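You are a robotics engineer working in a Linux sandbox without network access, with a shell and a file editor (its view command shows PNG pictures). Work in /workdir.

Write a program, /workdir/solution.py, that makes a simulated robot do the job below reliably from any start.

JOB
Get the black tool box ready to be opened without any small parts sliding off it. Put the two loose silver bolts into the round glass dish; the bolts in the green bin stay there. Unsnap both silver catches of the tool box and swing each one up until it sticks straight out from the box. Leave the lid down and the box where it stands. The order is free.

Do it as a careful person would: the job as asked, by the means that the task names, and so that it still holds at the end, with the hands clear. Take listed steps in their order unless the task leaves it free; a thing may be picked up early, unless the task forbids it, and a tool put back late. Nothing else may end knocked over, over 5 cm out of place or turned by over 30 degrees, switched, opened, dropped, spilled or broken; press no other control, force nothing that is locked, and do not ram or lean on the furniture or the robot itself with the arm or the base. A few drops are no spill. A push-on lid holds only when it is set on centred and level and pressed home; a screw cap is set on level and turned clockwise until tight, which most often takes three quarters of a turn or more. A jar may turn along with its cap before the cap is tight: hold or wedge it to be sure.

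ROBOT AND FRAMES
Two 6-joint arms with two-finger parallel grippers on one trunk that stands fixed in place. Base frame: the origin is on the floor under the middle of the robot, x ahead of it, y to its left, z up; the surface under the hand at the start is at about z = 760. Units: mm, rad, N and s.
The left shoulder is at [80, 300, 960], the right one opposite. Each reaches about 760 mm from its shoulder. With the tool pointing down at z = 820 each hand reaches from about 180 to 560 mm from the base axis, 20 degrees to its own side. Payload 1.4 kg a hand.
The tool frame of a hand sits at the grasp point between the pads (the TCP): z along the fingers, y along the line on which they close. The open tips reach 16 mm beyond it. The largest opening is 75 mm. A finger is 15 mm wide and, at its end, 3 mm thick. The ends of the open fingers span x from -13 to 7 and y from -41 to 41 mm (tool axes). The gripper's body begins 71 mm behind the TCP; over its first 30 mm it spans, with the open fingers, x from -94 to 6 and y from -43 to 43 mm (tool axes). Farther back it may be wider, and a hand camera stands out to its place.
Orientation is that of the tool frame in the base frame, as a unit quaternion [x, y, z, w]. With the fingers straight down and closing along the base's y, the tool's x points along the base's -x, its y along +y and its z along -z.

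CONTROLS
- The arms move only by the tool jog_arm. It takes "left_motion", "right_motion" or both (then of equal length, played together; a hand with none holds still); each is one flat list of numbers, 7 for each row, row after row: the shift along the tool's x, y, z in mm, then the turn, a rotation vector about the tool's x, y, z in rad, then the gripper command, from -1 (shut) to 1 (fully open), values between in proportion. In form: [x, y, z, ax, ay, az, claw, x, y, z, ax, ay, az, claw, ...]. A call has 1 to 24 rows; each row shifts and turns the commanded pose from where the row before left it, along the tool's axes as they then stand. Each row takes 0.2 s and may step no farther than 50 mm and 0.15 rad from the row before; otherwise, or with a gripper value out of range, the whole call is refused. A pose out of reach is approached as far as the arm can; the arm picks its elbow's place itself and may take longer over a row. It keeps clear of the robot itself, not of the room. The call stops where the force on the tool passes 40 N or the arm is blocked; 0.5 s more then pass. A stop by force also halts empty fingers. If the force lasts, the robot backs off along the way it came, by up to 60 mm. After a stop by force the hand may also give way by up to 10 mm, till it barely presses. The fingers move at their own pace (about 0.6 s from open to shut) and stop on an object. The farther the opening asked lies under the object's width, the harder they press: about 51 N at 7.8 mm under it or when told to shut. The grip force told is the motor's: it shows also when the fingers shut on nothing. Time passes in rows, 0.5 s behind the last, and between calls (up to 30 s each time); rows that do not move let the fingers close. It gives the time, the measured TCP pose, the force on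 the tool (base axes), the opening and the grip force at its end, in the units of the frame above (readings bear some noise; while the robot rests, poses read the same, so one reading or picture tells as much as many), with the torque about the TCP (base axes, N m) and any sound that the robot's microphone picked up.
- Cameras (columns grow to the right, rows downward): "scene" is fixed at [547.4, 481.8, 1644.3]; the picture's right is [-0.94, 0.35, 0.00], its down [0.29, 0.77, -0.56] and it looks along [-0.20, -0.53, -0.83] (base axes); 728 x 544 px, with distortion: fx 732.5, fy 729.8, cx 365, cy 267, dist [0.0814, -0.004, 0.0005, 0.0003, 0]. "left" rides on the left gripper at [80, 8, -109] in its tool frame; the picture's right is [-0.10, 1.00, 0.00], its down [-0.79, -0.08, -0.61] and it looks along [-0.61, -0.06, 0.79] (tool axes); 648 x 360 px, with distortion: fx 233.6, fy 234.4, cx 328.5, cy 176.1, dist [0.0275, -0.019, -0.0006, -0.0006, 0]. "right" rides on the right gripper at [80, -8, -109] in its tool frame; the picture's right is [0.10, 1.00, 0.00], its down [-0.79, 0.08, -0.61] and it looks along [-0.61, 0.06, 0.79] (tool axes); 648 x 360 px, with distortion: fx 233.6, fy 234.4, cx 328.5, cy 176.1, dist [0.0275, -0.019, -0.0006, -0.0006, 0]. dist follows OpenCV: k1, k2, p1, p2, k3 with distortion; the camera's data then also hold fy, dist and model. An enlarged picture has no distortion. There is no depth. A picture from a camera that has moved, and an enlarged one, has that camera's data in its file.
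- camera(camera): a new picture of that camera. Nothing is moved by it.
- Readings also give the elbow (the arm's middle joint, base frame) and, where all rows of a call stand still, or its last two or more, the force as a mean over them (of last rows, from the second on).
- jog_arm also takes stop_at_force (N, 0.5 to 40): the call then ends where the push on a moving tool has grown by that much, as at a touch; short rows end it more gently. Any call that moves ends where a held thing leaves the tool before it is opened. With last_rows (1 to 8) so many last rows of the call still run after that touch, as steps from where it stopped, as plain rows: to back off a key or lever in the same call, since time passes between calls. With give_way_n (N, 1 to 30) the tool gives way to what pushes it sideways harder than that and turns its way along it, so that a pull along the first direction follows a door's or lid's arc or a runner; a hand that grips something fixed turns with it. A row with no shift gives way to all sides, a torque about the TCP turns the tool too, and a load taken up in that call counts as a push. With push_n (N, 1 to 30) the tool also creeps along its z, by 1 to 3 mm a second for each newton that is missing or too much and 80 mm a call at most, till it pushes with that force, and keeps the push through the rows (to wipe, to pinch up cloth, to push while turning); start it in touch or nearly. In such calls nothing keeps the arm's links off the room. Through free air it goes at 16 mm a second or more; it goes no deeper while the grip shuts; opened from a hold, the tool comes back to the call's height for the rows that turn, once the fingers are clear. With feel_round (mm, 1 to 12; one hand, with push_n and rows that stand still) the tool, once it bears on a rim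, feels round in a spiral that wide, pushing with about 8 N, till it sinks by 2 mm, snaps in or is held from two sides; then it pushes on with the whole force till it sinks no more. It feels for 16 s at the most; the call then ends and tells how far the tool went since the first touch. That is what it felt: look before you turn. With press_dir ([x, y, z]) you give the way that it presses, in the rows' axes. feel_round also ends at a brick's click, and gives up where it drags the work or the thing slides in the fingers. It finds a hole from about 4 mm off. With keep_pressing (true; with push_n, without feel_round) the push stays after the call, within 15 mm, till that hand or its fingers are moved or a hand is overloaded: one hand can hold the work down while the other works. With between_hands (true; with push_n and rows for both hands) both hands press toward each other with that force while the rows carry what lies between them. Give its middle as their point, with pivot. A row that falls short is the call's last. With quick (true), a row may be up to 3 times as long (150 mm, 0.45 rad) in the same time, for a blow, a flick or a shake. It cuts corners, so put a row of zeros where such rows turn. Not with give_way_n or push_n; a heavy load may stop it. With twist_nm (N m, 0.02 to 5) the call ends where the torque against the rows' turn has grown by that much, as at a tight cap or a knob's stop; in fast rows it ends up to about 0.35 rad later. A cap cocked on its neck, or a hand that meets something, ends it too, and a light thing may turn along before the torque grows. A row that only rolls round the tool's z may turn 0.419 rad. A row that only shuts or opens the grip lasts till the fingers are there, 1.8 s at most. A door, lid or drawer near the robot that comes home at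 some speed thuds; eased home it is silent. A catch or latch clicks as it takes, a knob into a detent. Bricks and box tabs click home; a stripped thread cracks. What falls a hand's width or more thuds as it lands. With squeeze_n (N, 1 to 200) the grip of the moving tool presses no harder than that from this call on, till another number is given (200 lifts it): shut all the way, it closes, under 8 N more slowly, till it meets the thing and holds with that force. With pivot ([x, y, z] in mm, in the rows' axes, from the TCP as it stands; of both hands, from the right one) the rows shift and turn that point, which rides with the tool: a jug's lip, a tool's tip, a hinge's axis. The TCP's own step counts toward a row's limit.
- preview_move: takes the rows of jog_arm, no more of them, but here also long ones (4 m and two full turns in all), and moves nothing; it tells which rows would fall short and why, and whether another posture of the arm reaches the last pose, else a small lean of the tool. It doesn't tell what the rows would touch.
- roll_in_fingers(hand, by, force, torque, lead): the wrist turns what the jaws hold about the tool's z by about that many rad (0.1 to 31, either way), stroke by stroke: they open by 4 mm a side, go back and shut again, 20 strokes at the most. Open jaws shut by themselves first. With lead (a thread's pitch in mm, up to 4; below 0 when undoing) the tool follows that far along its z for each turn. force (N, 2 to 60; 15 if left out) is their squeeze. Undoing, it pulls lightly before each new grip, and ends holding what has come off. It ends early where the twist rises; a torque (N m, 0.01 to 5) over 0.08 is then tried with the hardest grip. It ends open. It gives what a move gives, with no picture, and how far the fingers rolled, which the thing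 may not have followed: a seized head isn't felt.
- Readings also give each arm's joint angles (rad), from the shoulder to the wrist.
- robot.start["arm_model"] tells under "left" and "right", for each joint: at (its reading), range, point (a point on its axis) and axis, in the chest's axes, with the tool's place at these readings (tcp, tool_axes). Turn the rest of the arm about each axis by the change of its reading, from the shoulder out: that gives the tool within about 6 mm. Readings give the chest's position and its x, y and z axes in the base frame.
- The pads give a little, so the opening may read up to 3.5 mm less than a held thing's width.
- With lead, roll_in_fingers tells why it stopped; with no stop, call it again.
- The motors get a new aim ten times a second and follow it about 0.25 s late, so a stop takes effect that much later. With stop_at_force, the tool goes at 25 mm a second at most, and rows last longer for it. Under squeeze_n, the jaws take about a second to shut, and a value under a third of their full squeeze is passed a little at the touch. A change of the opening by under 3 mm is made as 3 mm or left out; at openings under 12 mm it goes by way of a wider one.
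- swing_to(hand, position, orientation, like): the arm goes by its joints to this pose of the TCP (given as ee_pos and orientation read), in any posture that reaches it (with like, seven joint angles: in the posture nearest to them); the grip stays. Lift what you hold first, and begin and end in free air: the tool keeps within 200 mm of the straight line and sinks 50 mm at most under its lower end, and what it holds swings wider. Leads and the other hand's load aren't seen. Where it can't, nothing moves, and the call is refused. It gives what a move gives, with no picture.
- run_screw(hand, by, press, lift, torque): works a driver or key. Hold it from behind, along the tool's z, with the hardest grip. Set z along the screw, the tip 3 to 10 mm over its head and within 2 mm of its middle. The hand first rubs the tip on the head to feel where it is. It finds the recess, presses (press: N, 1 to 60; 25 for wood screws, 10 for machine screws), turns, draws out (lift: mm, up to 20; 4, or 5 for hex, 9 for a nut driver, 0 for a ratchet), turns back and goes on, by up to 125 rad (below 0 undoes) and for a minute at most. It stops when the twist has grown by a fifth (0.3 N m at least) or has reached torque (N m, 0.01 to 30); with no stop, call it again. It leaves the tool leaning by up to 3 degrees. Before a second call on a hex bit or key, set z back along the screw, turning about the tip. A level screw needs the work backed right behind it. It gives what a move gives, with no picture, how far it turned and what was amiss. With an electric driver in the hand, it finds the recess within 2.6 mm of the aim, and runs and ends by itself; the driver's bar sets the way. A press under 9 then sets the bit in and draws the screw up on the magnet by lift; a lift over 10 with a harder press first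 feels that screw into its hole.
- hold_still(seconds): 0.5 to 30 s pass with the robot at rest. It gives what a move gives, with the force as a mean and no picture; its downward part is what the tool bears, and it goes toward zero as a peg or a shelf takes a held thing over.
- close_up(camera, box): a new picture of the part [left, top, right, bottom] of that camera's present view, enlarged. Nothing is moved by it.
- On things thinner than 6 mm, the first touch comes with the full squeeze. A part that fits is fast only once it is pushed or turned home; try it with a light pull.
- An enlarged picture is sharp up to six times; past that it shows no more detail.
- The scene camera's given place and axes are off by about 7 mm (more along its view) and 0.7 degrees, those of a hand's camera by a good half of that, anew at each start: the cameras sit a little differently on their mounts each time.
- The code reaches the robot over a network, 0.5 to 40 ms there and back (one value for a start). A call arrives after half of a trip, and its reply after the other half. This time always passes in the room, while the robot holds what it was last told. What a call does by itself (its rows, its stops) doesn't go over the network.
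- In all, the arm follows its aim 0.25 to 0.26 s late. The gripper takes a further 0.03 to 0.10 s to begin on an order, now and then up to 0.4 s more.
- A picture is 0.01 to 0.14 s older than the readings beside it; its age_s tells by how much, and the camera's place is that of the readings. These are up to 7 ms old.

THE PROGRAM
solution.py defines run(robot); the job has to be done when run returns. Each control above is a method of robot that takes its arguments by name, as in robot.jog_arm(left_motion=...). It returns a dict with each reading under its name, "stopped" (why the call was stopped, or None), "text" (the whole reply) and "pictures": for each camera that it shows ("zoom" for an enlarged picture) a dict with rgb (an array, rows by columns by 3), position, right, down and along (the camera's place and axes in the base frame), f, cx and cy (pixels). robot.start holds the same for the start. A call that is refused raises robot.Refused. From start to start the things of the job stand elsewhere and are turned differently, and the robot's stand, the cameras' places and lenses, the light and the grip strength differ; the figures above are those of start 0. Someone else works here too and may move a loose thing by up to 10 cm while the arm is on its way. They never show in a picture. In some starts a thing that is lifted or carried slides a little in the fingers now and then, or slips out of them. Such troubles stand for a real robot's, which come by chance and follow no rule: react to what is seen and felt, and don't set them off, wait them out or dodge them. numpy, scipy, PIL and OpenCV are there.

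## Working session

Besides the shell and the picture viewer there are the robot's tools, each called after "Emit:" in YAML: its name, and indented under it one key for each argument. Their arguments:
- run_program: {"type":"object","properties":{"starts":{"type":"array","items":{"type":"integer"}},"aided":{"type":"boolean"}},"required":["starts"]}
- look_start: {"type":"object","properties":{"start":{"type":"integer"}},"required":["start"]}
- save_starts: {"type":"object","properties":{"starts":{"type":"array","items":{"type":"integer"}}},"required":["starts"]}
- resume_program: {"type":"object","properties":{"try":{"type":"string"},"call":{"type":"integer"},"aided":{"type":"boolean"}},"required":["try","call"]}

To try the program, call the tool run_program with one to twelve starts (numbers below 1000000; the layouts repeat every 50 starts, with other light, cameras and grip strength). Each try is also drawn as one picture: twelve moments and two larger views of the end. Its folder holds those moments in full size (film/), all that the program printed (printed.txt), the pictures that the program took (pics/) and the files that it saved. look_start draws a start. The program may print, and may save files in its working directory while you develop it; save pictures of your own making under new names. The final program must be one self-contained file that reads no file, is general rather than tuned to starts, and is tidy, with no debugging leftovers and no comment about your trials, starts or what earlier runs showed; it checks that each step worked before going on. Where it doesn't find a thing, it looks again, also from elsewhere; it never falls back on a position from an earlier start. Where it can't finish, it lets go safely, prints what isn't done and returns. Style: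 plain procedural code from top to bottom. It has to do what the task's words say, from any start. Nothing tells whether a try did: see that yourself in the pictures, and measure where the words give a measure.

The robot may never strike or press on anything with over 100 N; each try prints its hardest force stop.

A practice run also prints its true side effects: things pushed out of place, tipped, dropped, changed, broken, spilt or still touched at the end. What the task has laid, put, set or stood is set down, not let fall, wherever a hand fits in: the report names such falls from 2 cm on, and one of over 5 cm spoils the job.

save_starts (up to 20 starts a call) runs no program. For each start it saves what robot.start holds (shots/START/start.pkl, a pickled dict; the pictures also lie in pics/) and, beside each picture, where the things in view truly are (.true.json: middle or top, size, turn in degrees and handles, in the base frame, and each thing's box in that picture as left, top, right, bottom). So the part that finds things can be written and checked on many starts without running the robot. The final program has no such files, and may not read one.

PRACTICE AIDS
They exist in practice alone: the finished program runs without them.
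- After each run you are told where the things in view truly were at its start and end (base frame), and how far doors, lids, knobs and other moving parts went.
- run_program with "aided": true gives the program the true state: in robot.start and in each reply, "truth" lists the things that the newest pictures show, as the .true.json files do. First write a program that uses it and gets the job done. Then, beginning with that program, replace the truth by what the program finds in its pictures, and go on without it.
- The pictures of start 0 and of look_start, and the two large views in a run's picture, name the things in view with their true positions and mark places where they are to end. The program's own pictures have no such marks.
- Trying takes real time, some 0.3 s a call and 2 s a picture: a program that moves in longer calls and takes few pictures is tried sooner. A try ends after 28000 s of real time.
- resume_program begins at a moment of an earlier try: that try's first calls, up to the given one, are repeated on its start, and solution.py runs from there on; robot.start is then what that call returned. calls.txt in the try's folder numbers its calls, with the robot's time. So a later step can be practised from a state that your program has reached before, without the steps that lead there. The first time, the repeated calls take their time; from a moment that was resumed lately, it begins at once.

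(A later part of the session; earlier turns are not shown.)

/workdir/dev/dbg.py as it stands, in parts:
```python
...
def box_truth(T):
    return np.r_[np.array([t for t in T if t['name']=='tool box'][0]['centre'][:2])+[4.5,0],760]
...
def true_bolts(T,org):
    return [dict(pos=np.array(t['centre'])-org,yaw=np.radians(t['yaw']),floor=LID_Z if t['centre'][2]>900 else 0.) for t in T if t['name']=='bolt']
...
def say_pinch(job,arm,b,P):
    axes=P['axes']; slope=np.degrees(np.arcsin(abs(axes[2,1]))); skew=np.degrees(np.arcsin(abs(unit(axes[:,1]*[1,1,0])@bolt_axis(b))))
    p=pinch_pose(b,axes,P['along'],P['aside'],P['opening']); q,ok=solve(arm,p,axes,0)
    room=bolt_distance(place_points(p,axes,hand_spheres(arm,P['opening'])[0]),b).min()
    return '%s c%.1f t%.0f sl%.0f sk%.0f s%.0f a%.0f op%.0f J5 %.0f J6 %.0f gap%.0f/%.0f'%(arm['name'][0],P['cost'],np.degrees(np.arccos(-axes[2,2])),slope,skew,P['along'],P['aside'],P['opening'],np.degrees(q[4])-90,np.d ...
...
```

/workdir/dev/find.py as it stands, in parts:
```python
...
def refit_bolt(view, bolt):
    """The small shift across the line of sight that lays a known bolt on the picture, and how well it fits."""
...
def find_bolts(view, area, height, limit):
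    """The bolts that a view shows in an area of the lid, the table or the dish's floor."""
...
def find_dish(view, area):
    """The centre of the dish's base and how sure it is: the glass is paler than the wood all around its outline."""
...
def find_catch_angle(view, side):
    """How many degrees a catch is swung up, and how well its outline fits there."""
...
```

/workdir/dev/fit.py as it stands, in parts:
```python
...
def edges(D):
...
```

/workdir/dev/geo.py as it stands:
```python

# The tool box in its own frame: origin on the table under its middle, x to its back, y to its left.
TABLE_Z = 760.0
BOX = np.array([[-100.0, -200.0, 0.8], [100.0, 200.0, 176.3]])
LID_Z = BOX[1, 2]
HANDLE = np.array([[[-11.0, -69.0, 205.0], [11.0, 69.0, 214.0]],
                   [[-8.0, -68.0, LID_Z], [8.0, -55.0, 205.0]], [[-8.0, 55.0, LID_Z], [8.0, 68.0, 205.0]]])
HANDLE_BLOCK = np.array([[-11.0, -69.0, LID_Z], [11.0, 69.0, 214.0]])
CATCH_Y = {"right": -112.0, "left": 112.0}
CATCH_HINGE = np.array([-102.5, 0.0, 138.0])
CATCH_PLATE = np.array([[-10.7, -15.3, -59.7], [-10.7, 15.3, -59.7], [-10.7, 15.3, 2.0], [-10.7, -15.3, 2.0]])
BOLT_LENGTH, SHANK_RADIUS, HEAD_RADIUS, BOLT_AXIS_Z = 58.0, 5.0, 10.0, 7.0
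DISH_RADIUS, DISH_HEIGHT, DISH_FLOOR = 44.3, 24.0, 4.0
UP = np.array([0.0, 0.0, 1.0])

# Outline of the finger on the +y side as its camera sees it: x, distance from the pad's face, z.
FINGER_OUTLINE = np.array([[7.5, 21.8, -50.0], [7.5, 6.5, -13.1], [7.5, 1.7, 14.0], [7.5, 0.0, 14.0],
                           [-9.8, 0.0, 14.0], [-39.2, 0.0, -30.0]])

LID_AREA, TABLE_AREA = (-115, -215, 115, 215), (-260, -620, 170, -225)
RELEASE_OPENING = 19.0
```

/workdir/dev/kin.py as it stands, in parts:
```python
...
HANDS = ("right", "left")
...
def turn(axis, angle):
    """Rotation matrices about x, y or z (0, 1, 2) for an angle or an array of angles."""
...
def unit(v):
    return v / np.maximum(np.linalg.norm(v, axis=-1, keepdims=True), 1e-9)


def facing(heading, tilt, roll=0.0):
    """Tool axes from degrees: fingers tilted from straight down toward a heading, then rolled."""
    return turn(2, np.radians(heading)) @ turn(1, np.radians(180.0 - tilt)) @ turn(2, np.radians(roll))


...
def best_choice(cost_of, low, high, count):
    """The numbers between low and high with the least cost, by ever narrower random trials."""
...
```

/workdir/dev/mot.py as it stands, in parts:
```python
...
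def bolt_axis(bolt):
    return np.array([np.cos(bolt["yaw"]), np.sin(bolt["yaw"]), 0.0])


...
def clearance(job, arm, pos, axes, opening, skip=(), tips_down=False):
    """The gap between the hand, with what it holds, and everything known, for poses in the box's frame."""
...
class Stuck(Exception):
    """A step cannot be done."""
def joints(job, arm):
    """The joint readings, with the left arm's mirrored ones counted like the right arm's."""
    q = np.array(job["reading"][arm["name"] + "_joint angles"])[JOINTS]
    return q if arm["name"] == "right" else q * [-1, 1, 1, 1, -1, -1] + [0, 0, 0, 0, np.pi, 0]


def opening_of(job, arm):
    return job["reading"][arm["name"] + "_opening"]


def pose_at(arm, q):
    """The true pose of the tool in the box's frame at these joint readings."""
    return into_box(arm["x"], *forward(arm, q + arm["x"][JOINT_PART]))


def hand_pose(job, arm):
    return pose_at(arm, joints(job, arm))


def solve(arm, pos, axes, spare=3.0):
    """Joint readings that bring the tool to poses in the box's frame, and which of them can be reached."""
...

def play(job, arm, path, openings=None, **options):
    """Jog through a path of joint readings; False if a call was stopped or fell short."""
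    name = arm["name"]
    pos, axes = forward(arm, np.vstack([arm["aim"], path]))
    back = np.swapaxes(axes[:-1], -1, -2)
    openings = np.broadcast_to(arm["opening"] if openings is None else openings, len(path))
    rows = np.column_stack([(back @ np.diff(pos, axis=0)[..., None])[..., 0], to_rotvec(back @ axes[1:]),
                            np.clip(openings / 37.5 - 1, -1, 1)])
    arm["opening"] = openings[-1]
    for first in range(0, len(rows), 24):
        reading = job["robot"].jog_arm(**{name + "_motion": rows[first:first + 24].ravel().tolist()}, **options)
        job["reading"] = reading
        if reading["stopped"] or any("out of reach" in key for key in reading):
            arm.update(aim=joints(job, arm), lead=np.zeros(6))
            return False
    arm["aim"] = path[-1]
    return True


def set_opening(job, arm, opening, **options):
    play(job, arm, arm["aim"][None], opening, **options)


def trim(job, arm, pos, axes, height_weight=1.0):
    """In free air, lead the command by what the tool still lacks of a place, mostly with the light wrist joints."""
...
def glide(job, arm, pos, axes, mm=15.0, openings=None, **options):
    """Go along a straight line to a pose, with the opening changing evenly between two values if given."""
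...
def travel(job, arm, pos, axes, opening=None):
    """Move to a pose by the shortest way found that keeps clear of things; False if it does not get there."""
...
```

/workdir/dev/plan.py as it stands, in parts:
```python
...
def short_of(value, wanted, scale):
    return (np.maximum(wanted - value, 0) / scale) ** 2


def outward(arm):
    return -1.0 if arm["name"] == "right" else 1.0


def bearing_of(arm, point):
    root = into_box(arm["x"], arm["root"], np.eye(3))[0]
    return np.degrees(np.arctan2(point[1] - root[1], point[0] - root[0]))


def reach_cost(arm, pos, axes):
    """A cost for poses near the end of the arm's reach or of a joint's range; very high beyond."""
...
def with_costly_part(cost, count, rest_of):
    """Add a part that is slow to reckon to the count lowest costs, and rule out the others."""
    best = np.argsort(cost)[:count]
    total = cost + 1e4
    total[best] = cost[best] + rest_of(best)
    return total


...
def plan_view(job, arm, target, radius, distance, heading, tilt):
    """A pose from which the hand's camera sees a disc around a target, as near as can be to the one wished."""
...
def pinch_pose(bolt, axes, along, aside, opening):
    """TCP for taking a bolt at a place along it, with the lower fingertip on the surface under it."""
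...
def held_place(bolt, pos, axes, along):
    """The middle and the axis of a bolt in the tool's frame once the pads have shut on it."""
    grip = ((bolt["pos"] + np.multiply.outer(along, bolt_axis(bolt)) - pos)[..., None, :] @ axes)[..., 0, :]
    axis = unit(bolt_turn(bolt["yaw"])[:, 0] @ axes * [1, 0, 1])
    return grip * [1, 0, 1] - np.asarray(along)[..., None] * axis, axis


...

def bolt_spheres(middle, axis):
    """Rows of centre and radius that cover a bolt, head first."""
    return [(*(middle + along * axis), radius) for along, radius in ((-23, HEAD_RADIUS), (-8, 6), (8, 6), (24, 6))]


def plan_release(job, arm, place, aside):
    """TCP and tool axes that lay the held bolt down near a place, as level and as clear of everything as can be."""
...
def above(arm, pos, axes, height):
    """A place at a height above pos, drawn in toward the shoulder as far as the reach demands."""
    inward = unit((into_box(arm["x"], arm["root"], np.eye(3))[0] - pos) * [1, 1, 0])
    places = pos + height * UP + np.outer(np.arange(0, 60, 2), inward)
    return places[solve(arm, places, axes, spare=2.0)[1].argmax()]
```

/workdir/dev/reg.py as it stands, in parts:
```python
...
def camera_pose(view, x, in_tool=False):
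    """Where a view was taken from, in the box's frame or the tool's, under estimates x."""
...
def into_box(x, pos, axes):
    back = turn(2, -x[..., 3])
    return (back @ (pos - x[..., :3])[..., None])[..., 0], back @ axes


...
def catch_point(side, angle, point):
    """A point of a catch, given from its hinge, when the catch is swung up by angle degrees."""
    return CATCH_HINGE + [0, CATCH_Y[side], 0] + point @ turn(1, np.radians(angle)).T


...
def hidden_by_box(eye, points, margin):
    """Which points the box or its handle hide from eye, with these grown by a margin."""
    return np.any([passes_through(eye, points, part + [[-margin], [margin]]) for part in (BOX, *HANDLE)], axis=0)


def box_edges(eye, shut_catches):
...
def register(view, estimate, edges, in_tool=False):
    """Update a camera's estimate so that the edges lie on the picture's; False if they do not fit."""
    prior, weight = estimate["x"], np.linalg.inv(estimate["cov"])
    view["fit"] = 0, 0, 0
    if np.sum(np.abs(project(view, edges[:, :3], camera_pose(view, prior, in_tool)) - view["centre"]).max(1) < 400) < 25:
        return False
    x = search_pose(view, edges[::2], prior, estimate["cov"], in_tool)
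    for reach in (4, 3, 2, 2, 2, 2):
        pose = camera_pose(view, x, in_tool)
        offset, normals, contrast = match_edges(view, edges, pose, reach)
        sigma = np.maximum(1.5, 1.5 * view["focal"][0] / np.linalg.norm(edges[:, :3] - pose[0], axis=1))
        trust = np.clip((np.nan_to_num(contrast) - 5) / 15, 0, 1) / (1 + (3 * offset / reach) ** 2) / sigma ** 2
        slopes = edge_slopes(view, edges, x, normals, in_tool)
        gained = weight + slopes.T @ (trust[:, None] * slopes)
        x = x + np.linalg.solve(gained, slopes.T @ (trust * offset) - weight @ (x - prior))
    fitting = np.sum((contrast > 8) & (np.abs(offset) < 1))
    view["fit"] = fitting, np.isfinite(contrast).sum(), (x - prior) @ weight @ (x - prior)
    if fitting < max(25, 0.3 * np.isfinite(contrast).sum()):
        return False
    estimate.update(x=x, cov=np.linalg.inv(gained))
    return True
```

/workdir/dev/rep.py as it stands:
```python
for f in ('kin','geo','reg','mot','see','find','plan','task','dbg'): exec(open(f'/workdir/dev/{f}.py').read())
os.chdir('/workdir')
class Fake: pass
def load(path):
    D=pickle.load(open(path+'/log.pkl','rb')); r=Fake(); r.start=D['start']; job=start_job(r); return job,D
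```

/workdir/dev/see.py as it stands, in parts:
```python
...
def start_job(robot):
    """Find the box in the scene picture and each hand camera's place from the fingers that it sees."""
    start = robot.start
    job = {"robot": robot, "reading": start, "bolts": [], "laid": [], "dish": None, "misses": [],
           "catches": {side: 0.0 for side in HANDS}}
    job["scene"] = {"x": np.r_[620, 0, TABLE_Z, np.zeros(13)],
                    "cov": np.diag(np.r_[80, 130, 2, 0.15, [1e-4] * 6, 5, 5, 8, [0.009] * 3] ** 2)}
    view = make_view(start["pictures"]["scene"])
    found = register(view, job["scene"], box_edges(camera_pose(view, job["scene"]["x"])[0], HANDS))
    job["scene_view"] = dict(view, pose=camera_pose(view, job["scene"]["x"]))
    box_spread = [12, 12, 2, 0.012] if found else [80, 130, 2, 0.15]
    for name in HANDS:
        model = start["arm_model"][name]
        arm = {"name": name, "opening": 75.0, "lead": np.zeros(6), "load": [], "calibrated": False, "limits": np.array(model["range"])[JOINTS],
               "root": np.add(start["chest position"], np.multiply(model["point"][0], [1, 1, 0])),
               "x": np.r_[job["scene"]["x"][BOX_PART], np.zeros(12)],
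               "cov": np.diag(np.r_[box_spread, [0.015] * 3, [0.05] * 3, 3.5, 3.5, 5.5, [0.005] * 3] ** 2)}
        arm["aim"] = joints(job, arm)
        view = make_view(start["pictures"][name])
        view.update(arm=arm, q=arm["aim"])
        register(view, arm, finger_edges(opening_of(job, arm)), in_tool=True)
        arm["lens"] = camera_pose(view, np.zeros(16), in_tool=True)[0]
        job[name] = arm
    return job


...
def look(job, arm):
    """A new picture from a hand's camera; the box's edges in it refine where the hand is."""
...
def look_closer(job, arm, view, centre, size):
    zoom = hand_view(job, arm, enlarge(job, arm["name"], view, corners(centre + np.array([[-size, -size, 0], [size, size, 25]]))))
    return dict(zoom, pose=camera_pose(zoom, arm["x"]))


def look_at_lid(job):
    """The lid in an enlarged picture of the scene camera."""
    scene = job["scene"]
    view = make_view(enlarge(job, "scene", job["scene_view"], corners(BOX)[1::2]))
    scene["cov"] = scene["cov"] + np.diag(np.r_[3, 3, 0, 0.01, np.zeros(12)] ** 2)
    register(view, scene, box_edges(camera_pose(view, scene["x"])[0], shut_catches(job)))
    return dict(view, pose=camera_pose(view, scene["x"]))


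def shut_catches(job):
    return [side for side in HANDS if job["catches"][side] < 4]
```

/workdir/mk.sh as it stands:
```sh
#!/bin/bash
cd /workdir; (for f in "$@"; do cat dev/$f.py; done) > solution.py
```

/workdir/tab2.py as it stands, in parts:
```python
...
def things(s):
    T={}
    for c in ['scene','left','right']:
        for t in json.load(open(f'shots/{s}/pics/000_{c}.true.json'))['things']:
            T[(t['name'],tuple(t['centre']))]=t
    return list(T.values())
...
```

View /tmp/m.png

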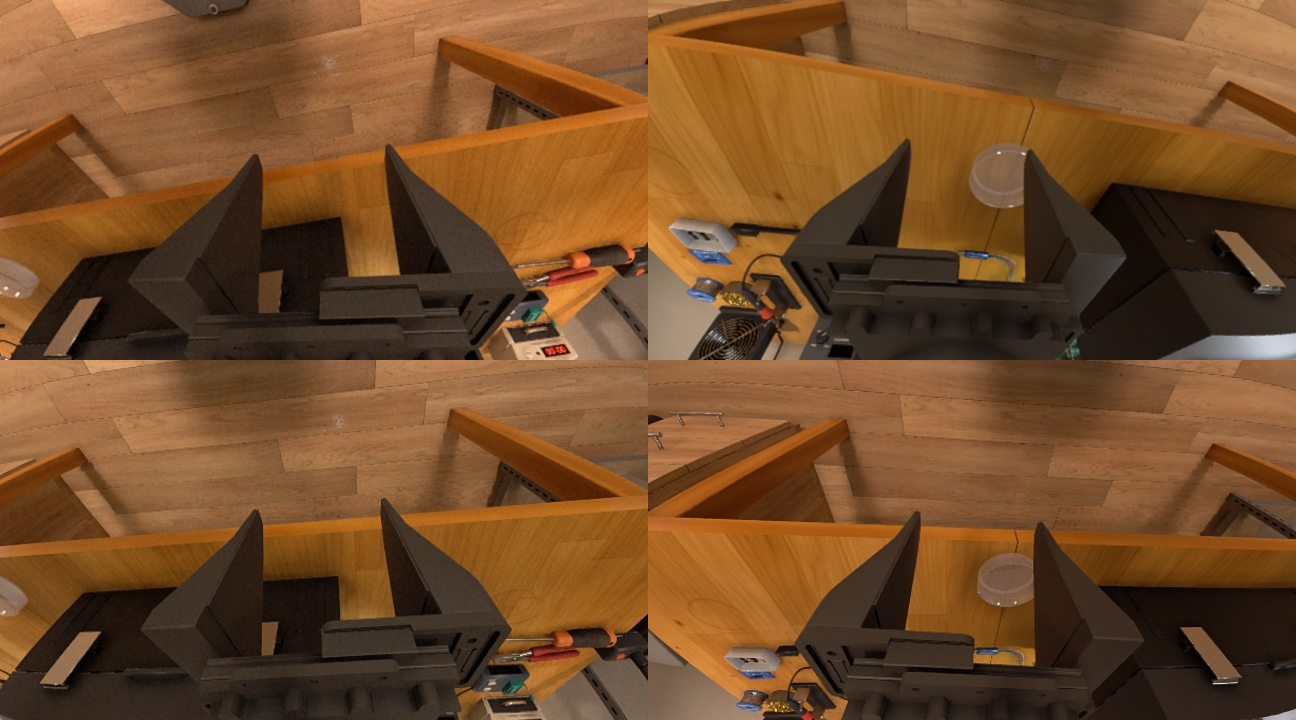

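```bash
cd /workdir; cp -r dev /tmp/dev_bak3; cat > dev/task.py <<'E'


# ---------------------------------------------------------------- looking around
def move_to(job, arm, pose):
    """Travel to a pose, opening the hand on the way unless it holds a bolt."""
    return travel(job, arm, *pose, None if arm["load"] else 75)


def go_home(job, arm):
    """Take the hand to a place clear of everything, from where it overlooks the table beside the box."""
    pose = into_box(arm["x"], np.array([300, 330 * outward(arm), 1030]), facing(0, 26))
    return move_to(job, arm, pose) or move_to(job, arm, pose)


def look_from(job, arm, target, radius, distance, heading, tilt):
    """A view of a disc around a target from about this distance, heading and tilt; None if there is none."""
    pose = plan_view(job, arm, np.array(target, float), radius, distance, heading, tilt)
    return look(job, arm) if pose and move_to(job, arm, pose) else None


def calibrate(job, arm):
    """Learn the errors of an arm's readings from looking at the box in quite different postures."""
    if arm["calibrated"]:
        return
    side, placed = outward(arm), 0
    root, target = into_box(arm["x"], arm["root"], np.eye(3))[0], np.array([-40, 50 * side])
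    for out, height, swing, tilt, roll in ((380, 150, -8, 60, 0), (390, 300, 15, 44, -25), (420, 320, -5, 42, 30),
                                           (330, 260, 5, 48, 0), (350, 330, 20, 38, 0)):
        pos = np.r_[root[:2], height] + turn(2, np.radians(bearing_of(arm, target) + swing * side))[:, 0] * out
        axes = facing(np.degrees(np.arctan2(*(target - pos[:2])[::-1])), tilt, roll * side)
        if placed < 3 and clearance(job, arm, pos, axes, 75) > 30 and move_to(job, arm, (pos, axes)):
            placed += look(job, arm)["placed"]
    if placed < 2:
        raise Stuck("the %s hand's camera does not recognise the tool box" % arm["name"])
    arm["calibrated"] = True


def around(point, reach):
    return point[0] - reach, point[1] - reach, point[0] + reach, point[1] + reach


def spot_dish(job, view, area):
    """Note where a view shows the dish, with the bolts in it going along; False if it does not show it."""
    centre, sure = find_dish(view, area)
    if sure < 0.5:
        return False
    for bolt in job["laid"]:
        bolt["pos"] = bolt["pos"] + centre - job["dish"]
    job["dish"] = centre
    return True


def locate_dish(job, arm):
    """Look over the table beside the box from one place after another until the dish shows."""
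    go_home(job, arm)
    if spot_dish(job, look(job, arm), TABLE_AREA):
        return
    for spot in TABLE_SPOTS:
        view = look_from(job, arm, spot, 90, 330, bearing_of(arm, spot), 12)
        if view and spot_dish(job, view, around(spot, 150)):
            return
    raise Stuck("the glass dish is not to be seen")


def from_dish_centre(job, bolt):
    return np.linalg.norm((bolt["pos"] - job["dish"])[:2])


def check_dish(job, arm, expected):
    """Note the bolts that lie in the dish, looking from several sides until it shows the expected number."""
    job["laid"] = []
    for swing, tilt in ((0, 15), (-35, 20), (35, 20), (0, 35)):
        view = look_from(job, arm, job["dish"], DISH_RADIUS, 230, bearing_of(arm, job["dish"]) + swing, tilt)
        if not view:
            continue
        if not spot_dish(job, view, around(job["dish"], 120)):
            locate_dish(job, arm)
            continue
        dish = job["dish"]
        zoom = look_closer(job, arm, view, dish, DISH_RADIUS)
        found = [bolt for bolt in find_bolts(zoom, around(dish, DISH_RADIUS), dish[2] + DISH_FLOOR, 3)
                 if bolt["score"] > 0.6 and from_dish_centre(job, bolt) < DISH_RADIUS - 15]
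        job["laid"] = max(job["laid"], found[:expected], key=len)
        if len(job["laid"]) == expected:
            return


def search_bolt(job, arm):
    """A loose bolt on the lid or the table, sought with the hand's camera outward from where one was let go."""
    for spot in sorted(np.array(LID_SPOTS + TABLE_SPOTS), key=lambda spot: np.linalg.norm((spot - job["let go"])[:2])):
        view = look_from(job, arm, spot, 70, 260, bearing_of(arm, spot), 35 if spot[2] else 15)
        if view:
            zoom = look_closer(job, arm, view, spot, 100)
            for bolt in find_bolts(zoom, around(spot, 100), spot[2], 3):
                if bolt["score"] > 0.72 and from_dish_centre(job, bolt) > DISH_RADIUS:
                    return [bolt]
    return []


def find_loose_bolts(job, arm):
    """The bolts that the scene camera shows on the lid, or else one that a hand's camera finds."""
    go_home(job, arm)
    view = look_at_lid(job)
    found = [bolt for bolt in find_bolts(view, LID_AREA, LID_Z, 4) if bolt["score"] > 0.68] if view else []
    return found[:2] or search_bolt(job, arm)


# ---------------------------------------------------------------- the bolts
def choose_move(job):
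    """The easiest pinch of a bolt, or else a way to slide one clear; the left hand serves only in need."""
    best = {"cost": 250}
    for name, plan, extra in (("right", plan_pinch, 0), ("right", plan_rake, 5), ("left", plan_pinch, 10),
                              ("left", plan_rake, 15)):
        if best["cost"] > extra:
            for move in [plan(job, job[name], bolt) for bolt in job["bolts"]]:
                if move["cost"] + extra < best["cost"]:
                    best = dict(move, cost=move["cost"] + extra)
    if "arm" not in best:
        raise Stuck("a bolt lies out of reach")
    return best


def hover_over(job, move):
    """Bring the fingers over the bolt and correct its place by the hand's camera; False if it has gone."""
    arm, bolt = move["arm"], move["bolt"]
    if not travel(job, arm, plan_hover(job, move), move["axes"], move["opening"]):
        job["misses"].append((bolt["pos"], move["axes"]))
        return False
    shift, fit = refit_bolt(look(job, arm), bolt)
    if fit > 0.5:
        for thing in (bolt, move):
            thing["pos"] = thing["pos"] + shift * [1, 1, 0]
        return True
    # A bolt that was doubted here before and then found here again is only hard to see from this side.
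    job["doubts"].append(bolt["pos"])
    return sum(np.linalg.norm(place - bolt["pos"]) < 5 for place in job["doubts"]) > 1


def close_in(job, arm, pos, axes, height):
    """Bring the tool to a height above a place and exactly over it."""
    near = above(arm, pos, axes, height)
    glide(job, arm, near, axes, 10)
    trim(job, arm, near, axes, height_weight=0.1)


def rake_bolt(job, rake):
    """Rest the back of a finger on the bolt and slide the bolt along under it."""
    arm, pos, axes = rake["arm"], rake["pos"], rake["axes"]
    job["misses"].append((rake["bolt"]["pos"], axes))
    job["bolts"] = [bolt for bolt in job["bolts"] if bolt is not rake["bolt"]]
    close_in(job, arm, pos, axes, 16)
    if glide(job, arm, pos - 13 * UP, axes, 5):
        glide(job, arm, pos - 13 * UP + rake["drag"], axes, 6)
    glide(job, arm, above(arm, hand_pose(job, arm)[0], axes, 45), axes, 12)
    job["bolts"].append(dict(rake["bolt"], pos=rake["bolt"]["pos"] + rake["drag"]))


def holds_bolt(job, arm):
    """Whether a bolt is between the shut fingers; where it has gone, the place is noted."""
    if arm["load"] and not (arm["opening"] == 0 and 4.5 < opening_of(job, arm) < 23):
        arm["load"], job["let go"] = [], hand_pose(job, arm)[0]
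    return bool(arm["load"])


def take_bolt(job, pinch):
    """Set the fingertips down beside the bolt, shut them along the surface and lift; True if it is held."""
    arm, bolt, axes, opening = (pinch[key] for key in ("arm", "bolt", "axes", "opening"))
    wide, narrow, shut = (pinch_pose(bolt, axes, pinch["along"], pinch["aside"], width) for width in (opening, 14, 10))
    close_in(job, arm, wide, axes, 16)
    if glide(job, arm, wide - 11 * UP, axes, 5):
        glide(job, arm, narrow - 11 * UP, axes, 5, (opening, 14))
        glide(job, arm, shut - 11 * UP, axes, 5)
        set_opening(job, arm, 0)
    arm["load"] = bolt_spheres(*held_place(bolt, shut, axes, pinch["along"]))
    if not holds_bolt(job, arm):
        set_opening(job, arm, opening)
    glide(job, arm, above(arm, shut, axes, 45), axes, 12)
    if holds_bolt(job, arm):
        job["bolts"] = [other for other in job["bolts"] if other is not bolt]
        return True
    job["misses"].append((bolt["pos"], axes))
    return False


def set_down(job, arm, pos, axes):
    """Lower the held bolt onto the surface, let go and rise."""
    close_in(job, arm, pos, axes, 27)
    glide(job, arm, pos - 5 * UP, axes, 5)
    set_opening(job, arm, RELEASE_OPENING)
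    arm["load"], job["let go"] = [], pos
    glide(job, arm, above(arm, pos, axes, 55), axes, 12)


def lay_in_dish(job, arm):
    """Lay the held bolt in the dish, aiming by a look from just above it."""
    for _ in range(5):
        planned = job["dish"]
        pos, axes = plan_release(job, arm, planned + DISH_FLOOR * UP, 0 if job["laid"] else 11)
        arrived = travel(job, arm, above(arm, pos, axes, 50), axes)
        if not holds_bolt(job, arm):
            return
        if not spot_dish(job, look(job, arm), around(planned, 130)):
            locate_dish(job, arm)
        elif arrived and np.linalg.norm(job["dish"] - planned) < 20:
            set_down(job, arm, pos + job["dish"] - planned, axes)
            return
    raise Stuck("the hand does not get over the dish")


def lay_on_lid(job, arm):
    """Lay the held bolt on the front of the lid, where both hands reach it."""
    pos, axes = plan_release(job, arm, np.array([-55, -20, LID_Z]), 0)
    if travel(job, arm, above(arm, pos, axes, 50), axes) and holds_bolt(job, arm):
        look(job, arm)
        set_down(job, arm, pos, axes)


def move_bolts(job, arm):
    """Get the two loose bolts into the dish."""
    calibrate(job, arm)
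    locate_dish(job, arm)
    for _ in range(16):
        job["bolts"] = find_loose_bolts(job, arm)
        if not job["bolts"]:
            raise Stuck("only %d of the two bolts lie in the dish, and no other is to be seen" % len(job["laid"]))
        move = choose_move(job)
        if not move["arm"]["calibrated"]:
            calibrate(job, move["arm"])
        elif hover_over(job, move):
            if "drag" in move:
                rake_bolt(job, move)
            elif take_bolt(job, move):
                if move["arm"] is arm:
                    lay_in_dish(job, arm)
                    check_dish(job, arm, len(job["laid"]) + 1)
                else:
                    lay_on_lid(job, move["arm"])
        if len(job["laid"]) == 2:
            return
        go_home(job, move["arm"])
    raise Stuck("only %d of the two bolts got into the dish" % len(job["laid"]))


# ---------------------------------------------------------------- the catches
def measure_catch(job, arm):
    """Note the angle of the catch on an arm's side, looking from other places if the first is not clear."""
    side, best = arm["name"], (0.0, 0.0)
    for swing, tilt in ((25, 42), (40, 35), (10, 48)):
        view = look_from(job, arm, catch_point(side, 45, np.array([0, 0, -25])), 10, 250, -swing * outward(arm), tilt)
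        if view:
            best = max(best, find_catch_angle(view, side), key=lambda fit: fit[1])
        if best[1] > 0.55:
            break
    if best[1] < 0.35:
        raise Stuck("the %s catch is not to be seen" % side)
    job["catches"][side] = best[0]
    return best[0]


def swing_catch(job, arm, degrees):
    """Turn the hand, with the catch in it, about the catch's hinge."""
    hinge = catch_point(arm["name"], 0, np.zeros(3))
    pos, axes = pose_at(arm, arm["aim"] - arm["lead"])
    spins = turn(1, np.radians(np.linspace(0, degrees, 2 + int(abs(degrees) / 3.5))[1:]))
    path, reached = solve(arm, hinge + spins @ (pos - hinge), spins @ axes)
    if reached[0]:
        play(job, arm, path[np.logical_and.accumulate(reached)] + arm["lead"])


def work_catch(job, arm, angle, shy):
    """Take the catch by its sides and swing it up as far as the hand can in one go; False if the grip missed."""
    side, snapped = arm["name"], angle < 12
    tilts = np.arange(72 if snapped else 80, 55, -2)
    axes = facing(0, tilts)
    if snapped:
        pos = np.array([-106.8 - 0.5 * shy, CATCH_Y[side], 77.5 - shy]) - 16 * axes[..., 2]
    else:
        pos = catch_point(side, angle, np.array([-9.5, 0, -50])) - 6 * axes[..., 2]
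    k = (solve(arm, pos, axes)[1] & solve(arm, pos - 55 * axes[..., 2], axes)[1]).argmax()
    pos, axes, tilt = pos[k], axes[k], tilts[k]
    if not travel(job, arm, pos - 55 * axes[:, 2], axes, 54):
        return False
    look(job, arm)
    for back in (25, 0):
        glide(job, arm, pos - back * axes[:, 2], axes, 8)
        trim(job, arm, pos - back * axes[:, 2], axes)
    set_opening(job, arm, 0)
    gripped = 25 < opening_of(job, arm) < 34
    if gripped:
        degrees = 35 if snapped else min(90 - angle, tilt - 15)
        swing_catch(job, arm, degrees)
        job["catches"][side] = angle + degrees
    set_opening(job, arm, 54)
    pos, axes = hand_pose(job, arm)
    glide(job, arm, pos - 50 * axes[:, 2] - [15, 0, 0], axes, 12)
    return gripped


def open_catch(job, arm):
    """Unsnap the catch on an arm's side and swing it up until it sticks straight out."""
    calibrate(job, arm)
    missed = 0
    for _ in range(7):
        angle = measure_catch(job, arm)
        if abs(angle - 90) < 6:
            return
        missed += not work_catch(job, arm, angle, (0, 3, -3)[missed % 3])
    raise Stuck("the %s catch does not stick straight out" % arm["name"])


# ---------------------------------------------------------------- the job
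def clear_hand(job, arm):
    """Lay down what a hand may still hold and take it away."""
    if holds_bolt(job, arm):
        lay_on_lid(job, arm)
    if not go_home(job, arm):
        print("Not done: the %s hand could not be drawn back" % arm["name"])


def run(robot):
    job = start_job(robot)
    for step, name in ((move_bolts, "right"), (open_catch, "right"), (open_catch, "left")):
        try:
            step(job, job[name])
        except Stuck as trouble:
            print("Not done:", trouble)
        clear_hand(job, job[name])
E
python3 - <<'E'
import re
p='/workdir/dev/'
def sub(f,a,b):
    s=open(p+f).read(); assert a in s,(f,a); open(p+f,'w').write(s.replace(a,b))
sub('geo.py','LID_AREA, TABLE_AREA = (-115, -215, 115, 215), (-260, -620, 170, -225)\n',
'''# Where things are sought, in the same frame: areas as (x0, y0, x1, y1), and spots to look at.
LID_AREA, TABLE_AREA = (-115, -215, 115, 215), (-260, -620, 170, -225)
LID_SPOTS = [(0, y, LID_Z) for y in (-130, 0, 130)]
TABLE_SPOTS = [(x, y, 0) for y in (-290, -430, -570) for x in (-110, 20)] + [(-150, y, 0) for y in (-140, 10, 160)]
''')
sub('see.py','''"dish": None, "misses": [],
           "catches"''','''"dish": None, "misses": [], "doubts": [],
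           "let go": np.zeros(3), "catches"''')
sub('see.py','''    """The lid in an enlarged picture of the scene camera."""''','''    """The lid in an enlarged picture of the scene camera; None if the box is not recognised in it."""''')
sub('see.py','''    register(view, scene, box_edges(camera_pose(view, scene["x"])[0], shut_catches(job)))
    return dict(view, pose=camera_pose(view, scene["x"]))''','''    placed = register(view, scene, box_edges(camera_pose(view, scene["x"])[0], shut_catches(job)))
    return dict(view, pose=camera_pose(view, scene["x"])) if placed else None''')
sub('mot.py','''        reading = job["robot"].jog_arm(**{name + "_motion": rows[first:first + 24].ravel().tolist()}, **options)
        job["reading"] = reading
''','''        try:
            reading = job["robot"].jog_arm(**{name + "_motion": rows[first:first + 24].ravel().tolist()})
        except job["robot"].Refused as refusal:
            reading = dict(job["reading"], stopped=str(refusal))
        job["reading"] = reading
''')
s=open(p+'mot.py').read().replace(', **options','');open(p+'mot.py','w').write(s)
sub('plan.py','def bolt_spheres(','''def plan_hover(job, move):
    """A place over the start of a move from which the hand's camera shows the bolt between the fingers."""
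    arm, bolt, axes = move["arm"], move["bolt"], move["axes"]
    points = bolt["pos"] + np.outer(np.linspace(-27, 27, 7), bolt_axis(bolt))
    near = above(arm, move["pos"], axes, 16)

    def cost_of(shifts):
        pos = move["pos"] + shifts
        eye = (pos + axes @ arm["lens"])[:, None]
        rays = (points - eye) @ axes
        slant = rays[..., 0] / rays[..., 2]
        cost = (((shifts - 45 * UP) / 40) ** 2).sum(1) + 0.3 * reach_cost(arm, pos, axes)
        cost += (short_of(slant, -0.54, 0.06) + short_of(-slant, 0.08, 0.04) + 6 * hidden_by_box(eye, points, 2)
                 + short_of(unit(eye - points)[..., 2], 0.45, 0.12)).mean(1)

        def tightness(k):
            gaps = [clearance(job, arm, place, axes, move["opening"]) for place in (pos[k], (pos[k] + near) / 2)]
            return short_of(gaps[0], 18, 4) + short_of(gaps[1], 8, 2)

        return with_costly_part(cost, 200, tightness)

    return move["pos"] + best_choice(cost_of, (-90, -70, 25), (50, 70, 130), 3000)[0]


def bolt_spheres(''')
sub('reg.py','np.linalg.norm(edges[:, :3] - pose[0], axis=1))','np.linalg.norm(edges[:, :3] - pose[0], axis=1))')
E
cat > dev/spy.py <<'E'
LOG=[]; MOV=[]; NOTES=[]; STACK=[]; JOB={}
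def note(*a):
    NOTES.append('%5.1f '%(JOB['job']['reading']['t'] if JOB else 0)+' '.join(str(np.round(x,1)) if isinstance(x,(np.ndarray,float)) else str(x) for x in a))
def wrap(name,after=None):
    f=globals()[name]
    def g(*a,**k):
        STACK.append(name)
        try: r=f(*a,**k)
        finally: STACK.pop()
        if after: after(r,*a,**k)
        return r
    globals()[name]=g
def after_play(r,job,arm,path,*a,**k):
    MOV.append(dict(h=arm['name'],path=path,q=joints(job,arm),ok=r,t=job['reading']['t'],f=job['reading'][arm['name']+'_force'],op=opening_of(job,arm),tag='/'.join(STACK),pose=hand_pose(job,arm)))
    if not r: note('STOP','/'.join(STACK),job['reading']['stopped'],[k for k in job['reading'] if 'reach' in k],hand_pose(job,arm)[0])
    snd={k:v for k,v in job['reading'].items() if ('sound' in k or 'heard' in k) and v}
    if snd and 'swing_catch' not in STACK: note('SOUND','/'.join(STACK),snd)
def fb(B): return ' '.join('[%.0f %.0f y%.0f s%.2f]'%(*b['pos'][:2],np.degrees(b['yaw'])%360,b['score']) for b in B)
def after_look(v,job,arm):
    LOG[-1].update(x=arm['x'].copy(),cov=arm['cov'].copy(),fit=v['fit'],placed=v['placed'],load=list(arm['load']))
    if not v['placed'] and ('calibrate' in STACK or 'hover_over' in STACK or 'work_catch' in STACK or 'measure_catch' in STACK): note('look unplaced',STACK[-1],v['fit'])
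def say_move(job,P):
    arm,b,axes=P['arm'],P['bolt'],P['axes']
    if 'drag' not in P: return 'pinch '+say_pinch(job,arm,b,P)
    return 'RAKE %s c%.1f t%.0f op%.0f gap%.0f to %s'%(arm['name'][0],P['cost'],np.degrees(np.arccos(-axes[2,2])),P['opening'],clearance(job,arm,P['pos'],axes,P['opening'],[b],True),(b['pos']+P['drag'])[:2].round())
def after_down(r,job,arm,pos,axes):
    m=[m for m in MOV if m['tag'].endswith('set_down')][-3]; note('down',m['pose'][0]-pos,'tilt %.0f'%np.degrees(np.arccos(-axes[2,2])),'op %.1f'%m['op'])
def after_work(r,job,arm,*a):
    note('work',r,[round(m['op'],1) for m in MOV[-4:]])
wrap('play',after_play); wrap('start_job',lambda job,r:JOB.update(job=job)); wrap('look',after_look)
wrap('look_closer',lambda v,job,arm,*a:LOG[-1].update(x=arm['x'].copy())); wrap('look_at_lid',lambda v,job:(LOG[-1].update(x=job['scene']['x'].copy()),v or note('SCENE unplaced')))
wrap('find_bolts',lambda r,v,area,h,l:(LOG[-1].update(area=area,height=h,found=[dict(b) for b in r]),note('bolts',STACK[-1],'#%d'%(len(LOG)-1),fb(r))))
wrap('refit_bolt',lambda r,v,b:(LOG[-1].update(found=[dict(b,pos=b['pos']+r[0],score=r[1])],prior=dict(b)),note('refit #%d'%(len(LOG)-1),r[0],'%.2f'%r[1])))
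wrap('find_dish',lambda r,v,area:(LOG[-1].update(dish=r),note('dish',STACK[-2],'#%d'%(len(LOG)-1),r[0],'%.2f'%r[1])))
wrap('find_catch_angle',lambda r,v,side:(LOG[-1].update(catch=r,side=side),note('catch',side,'#%d'%(len(LOG)-1),'%.1f %.2f'%r)))
wrap('choose_move',lambda P,job:note(say_move(job,P)))
wrap('take_bolt',lambda r,job,P:note('take',r,opening_of(job,P['arm'])))
wrap('hover_over',lambda r,job,P:r or note('hover False'))
wrap('set_down',after_down); wrap('work_catch',after_work)
wrap('travel',lambda r,*a,**k:r or note('travel False','/'.join(STACK)))
wrap('plan_view',lambda r,*a,**k:r or note('no view','/'.join(STACK)))
for n in('calibrate','spot_dish','locate_dish','check_dish','search_bolt','find_loose_bolts','lay_in_dish','measure_catch','swing_catch','trim','lay_on_lid','go_home','rake_bolt','close_in'): wrap(n)
class Spy:
    def __init__(s,r): s.r=r; s.start=r.start; s.Refused=r.Refused
    def __getattr__(s,n):
        f=getattr(s.r,n)
        if n not in('camera','close_up'): return f
        def g(**k):
            r=f(**k); job=JOB['job']; p=dict(r['pictures'][k['camera'] if n=='camera' else 'zoom'])
            LOG.append(dict(cam=k['camera'],tag='/'.join(STACK),pic=p,truth=r.get('truth'),zoom=n!='camera',read={k:v for k,v in job['reading'].items() if k not in('pictures','text','truth')}))
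            return r
        return g
_run=run
def run(robot):
    try: _run(Spy(robot))
    finally:
        pickle.dump(dict(start=robot.start,log=LOG,mov=MOV),open('log.pkl','wb')); open('notes.txt','w').write('\n'.join(NOTES)+'\n')
E
cat > /tmp/t40.py <<'E'
exec(open('/workdir/dev/rep.py').read())
from tab2 import things
job,D=load('runs/014_start7')
def sayv(arm,t,P):
    if P is None: return 'NONE'
    pos,axes=P; eye=pos+axes@arm['lens']; return 'd%.0f t%.0f el%.0f'%(np.linalg.norm(eye-t),np.degrees(np.arccos(-axes[2,2])),np.degrees(np.arcsin(unit(eye-t)[2])))
for s in (0,3,5,8,17,22,25):
    T=things(s); org=box_truth(T); job['bolts']=true_bolts(T,org)
    for b in job['bolts']: b['pos'][2]=LID_Z+7
    for h in HANDS: job[h]['x'][:]=0; job[h]['x'][:3]=org
    job['dish']=dish=(np.array([t for t in T if t['name']=='glass dish'][0]['centre'])-org)*[1,1,0]; arm=job['right']
    t0=time.time()
    print(s,'dish',[sayv(arm,dish,plan_view(job,arm,dish,DISH_RADIUS,230,bearing_of(arm,dish)+sw,t)) for sw,t in ((0,15),(-35,20),(35,20),(0,35))],'%.1f'%(time.time()-t0))
    print('  spots',[sayv(arm,sp,plan_view(job,arm,sp,70,260,bearing_of(arm,sp),35 if sp[2] else 15)) for sp in np.array(LID_SPOTS+TABLE_SPOTS)])
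    for h in HANDS:
        a=job[h]; t=catch_point(h,45,np.array([0,0,-25])); print('  catch',[sayv(a,t,plan_view(job,a,t,10,250,-sw*outward(a),ti)) for sw,ti in ((25,42),(40,35),(10,48))])
    for b in job['bolts']:
        for pl in (plan_pinch,plan_rake):
            P=pl(job,arm,b)
            if P['cost']<20:
                h=plan_hover(job,P); eye=h+P['axes']@arm['lens']; r=(b['pos']-eye)@P['axes']
                print('  hover',pl.__name__,'%.1f'%P['cost'],(h-P['pos']).round(),'slant %.2f el %.0f'%(r[0]/r[2],np.degrees(np.arcsin(unit(eye-b['pos'])[2]))),solve(arm,h,P['axes'],1)[1])
E
python3 /tmp/t40.py; grep -o '"[a-z_ ]*":' runs/018_start24/calls.txt | sort | uniq -c | head; python3 - <<'E'
import pickle
D=pickle.load(open('/workdir/runs/018_start24/log.pkl','rb')); print([ (k) for k in D['log'][10]['read']])
E
```

```text
0 dish ['d234 t16 el56', 'd228 t20 el52', 'd228 t20 el52', 'd228 t35 el37'] 1.1
  spots ['d263 t35 el37', 'd270 t41 el31', 'd278 t51 el21', 'd260 t16 el56', 'd263 t17 el55', 'd254 t15 el57', 'd263 t15 el57', 'd254 t15 el57', 'd267 t17 el54', 'd272 t16 el56', 'd270 t17 el55', 'd280 t31 el41']
  catch ['d248 t42 el30', 'd248 t35 el37', 'd245 t48 el24']
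  catch ['d248 t42 el30', 'd251 t35 el36', 'd245 t48 el24']
  hover plan_pinch 0.4 [-17.  -7.  36.] slant -0.38 el 33 True
  hover plan_rake 0.0 [  6. -16.  50.] slant -0.40 el 43 True
  hover plan_pinch 7.5 [ -8. -31.  44.] slant -0.27 el 23 True
  hover plan_rake 0.1 [ 12. -49.  31.] slant -0.26 el 33 True
3 dish ['d255 t28 el43', 'd237 t33 el39', 'd244 t30 el41', 'd228 t34 el37'] 1.1
  spots ['d276 t39 el32', 'd278 t45 el27', 'd288 t51 el20', 'd261 t18 el54', 'd278 t26 el45', 'd261 t15 el56', 'd268 t29 el43', 'd270 t18 el54', 'd285 t34 el38', 'd265 t15 el57', 'd266 t18 el54', 'd266 t30 el42']
  catch ['d248 t42 el30', 'd251 t35 el36', 'd245 t48 el24']
  catch ['d248 t42 el30', 'd251 t35 el36', 'd245 t48 el24']
  hover plan_pinch 0.8 [-20.  -4.  47.] slant -0.26 el 25 True
  hover plan_rake 0.0 [-7.  3. 46.] slant -0.49 el 48 True
5 dish ['d238 t21 el50', 'd262 t21 el50', 'd250 t24 el48', 'd236 t35 el36'] 1.2
  spots ['d283 t43 el29', 'd291 t49 el22', 'd312 t57 el15', 'd267 t15 el57', 'd268 t29 el43', 'd258 t15 el57', 'd269 t27 el44', 'd263 t15 el57', 'd272 t30 el42', 'd276 t14 el58', 'd278 t25 el47', 'd294 t37 el34']
  catch ['d248 t42 el30', 'd251 t35 el36', 'd245 t48 el24']
  catch ['d248 t42 el30', 'd251 t35 el36', 'd245 t48 el24']
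  hover plan_pinch 0.8 [-20.  -6.  76.] slant -0.08 el 14 True
  hover plan_rake 0.1 [-10. -24.  51.] slant -0.40 el 40 True
  hover plan_pinch 3.1 [-16.  -4.  63.] slant -0.09 el 13 True
  hover plan_rake 0.0 [ -6. -16.  51.] slant -0.44 el 43 True
8 dish ['d239 t24 el47', 'd239 t25 el47', 'd238 t25 el47', 'd230 t35 el36'] 1.2
  spots ['d257 t36 el36', 'd281 t42 el30', 'd281 t51 el21', 'd263 t15 el56', 'd267 t21 el51', 'd258 t15 el57', 'd260 t21 el50', 'd258 t15 el57', 'd278 t26 el46', 'd273 t14 el57', 'd270 t17 el55', 'd275 t29 el43']
  catch ['d248 t42 el30', 'd248 t35 el37', 'd245 t48 el24']
  catch ['d248 t42 el30', 'd251 t35 el36', 'd245 t48 el24']
  hover plan_pinch 1.8 [-17.  -8.  48.] slant -0.28 el 25 True
  hover plan_rake 0.0 [-14.   3.  50.] slant -0.38 el 48 True
  hover plan_pinch 0.2 [-12.  -2.  37.] slant -0.44 el 37 True
17 dish ['d231 t15 el56', 'd228 t20 el52', 'd228 t20 el52', 'd228 t35 el37'] 1.1
  spots ['d263 t35 el37', 'd270 t41 el31', 'd278 t51 el21', 'd260 t16 el56', 'd263 t17 el55', 'd254 t15 el57', 'd263 t15 el57', 'd254 t15 el57', 'd267 t17 el54', 'd272 t16 el56', 'd270 t17 el55', 'd280 t31 el41']
  catch ['d248 t42 el30', 'd248 t35 el37', 'd245 t48 el24']
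  catch ['d248 t42 el30', 'd251 t35 el36', 'd245 t48 el24']
  hover plan_pinch 1.5 [-16.  -7.  36.] slant -0.37 el 40 True
  hover plan_rake 0.0 [  9. -17.  50.] slant -0.39 el 43 True
  hover plan_pinch 0.3 [-14.  -7.  35.] slant -0.44 el 35 True
  hover plan_rake 0.0 [  8. -21.  51.] slant -0.41 el 45 True
22 dish ['d233 t15 el57', 'd220 t20 el51', 'd228 t20 el52', 'd228 t35 el37'] 1.1
  spots ['d283 t43 el29', 'd291 t49 el22', 'd312 t57 el15', 'd266 t15 el56', 'd268 t29 el43', 'd258 t15 el57', 'd269 t27 el44', 'd263 t15 el57', 'd272 t30 el42', 'd276 t14 el58', 'd278 t25 el47', 'd294 t37 el34']
  catch ['d248 t42 el30', 'd251 t35 el36', 'd245 t48 el24']
  catch ['d248 t42 el30', 'd251 t35 el36', 'd245 t48 el24']
  hover plan_rake 1.2 [-11.  -4.  43.] slant -0.38 el 28 True
  hover plan_pinch 0.5 [-16.  -5.  37.] slant -0.38 el 29 True
  hover plan_rake 1.2 [  4. -11.  49.] slant -0.44 el 43 True
25 dish ['d234 t14 el58', 'd226 t20 el52', 'd228 t20 el52', 'd228 t35 el37'] 1.6
  spots ['d258 t35 el37', 'd255 t35 el37', 'd271 t43 el28', 'd261 t18 el54', 'd265 t16 el56', 'd254 t15 el57', 'd250 t16 el56', 'd261 t15 el56', 'd269 t22 el49', 'd273 t15 el57', 'd277 t14 el57', 'd263 t22 el50']
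  catch ['d248 t42 el30', 'd248 t35 el37', 'd245 t48 el24']
  catch ['d248 t42 el30', 'd251 t35 el36', 'd245 t48 el24']
  hover plan_pinch 0.1 [-20.  -4.  40.] slant -0.47 el 37 True
  hover plan_rake 0.0 [ 2. -7. 47.] slant -0.49 el 42 True
  hover plan_pinch 4.3 [ -3. -56.  43.] slant -0.29 el 22 True
  hover plan_rake 0.0 [-12. -55.  56.] slant -0.34 el 36 True
['stopped', 't', 'left_ee_pos', 'left_orientation', 'left_force', 'left_mean force', 'left_wrist_torque', 'left_opening', 'left_grasp_force', 'left_joint angles', 'left_elbow', 'right_ee_pos', 'right_orientation', 'right_force', 'right_mean force', 'right_wrist_torque', 'right_opening', 'right_grasp_force', 'right_joint angles', 'right_elbow', 'chest position', 'chest axes']
```

```bash
cd /workdir; ./mk.sh kin geo reg mot see find plan task dbg spy; python3 -c "import ast;ast.parse(open('solution.py').read())"
```

```text
(no output)
```

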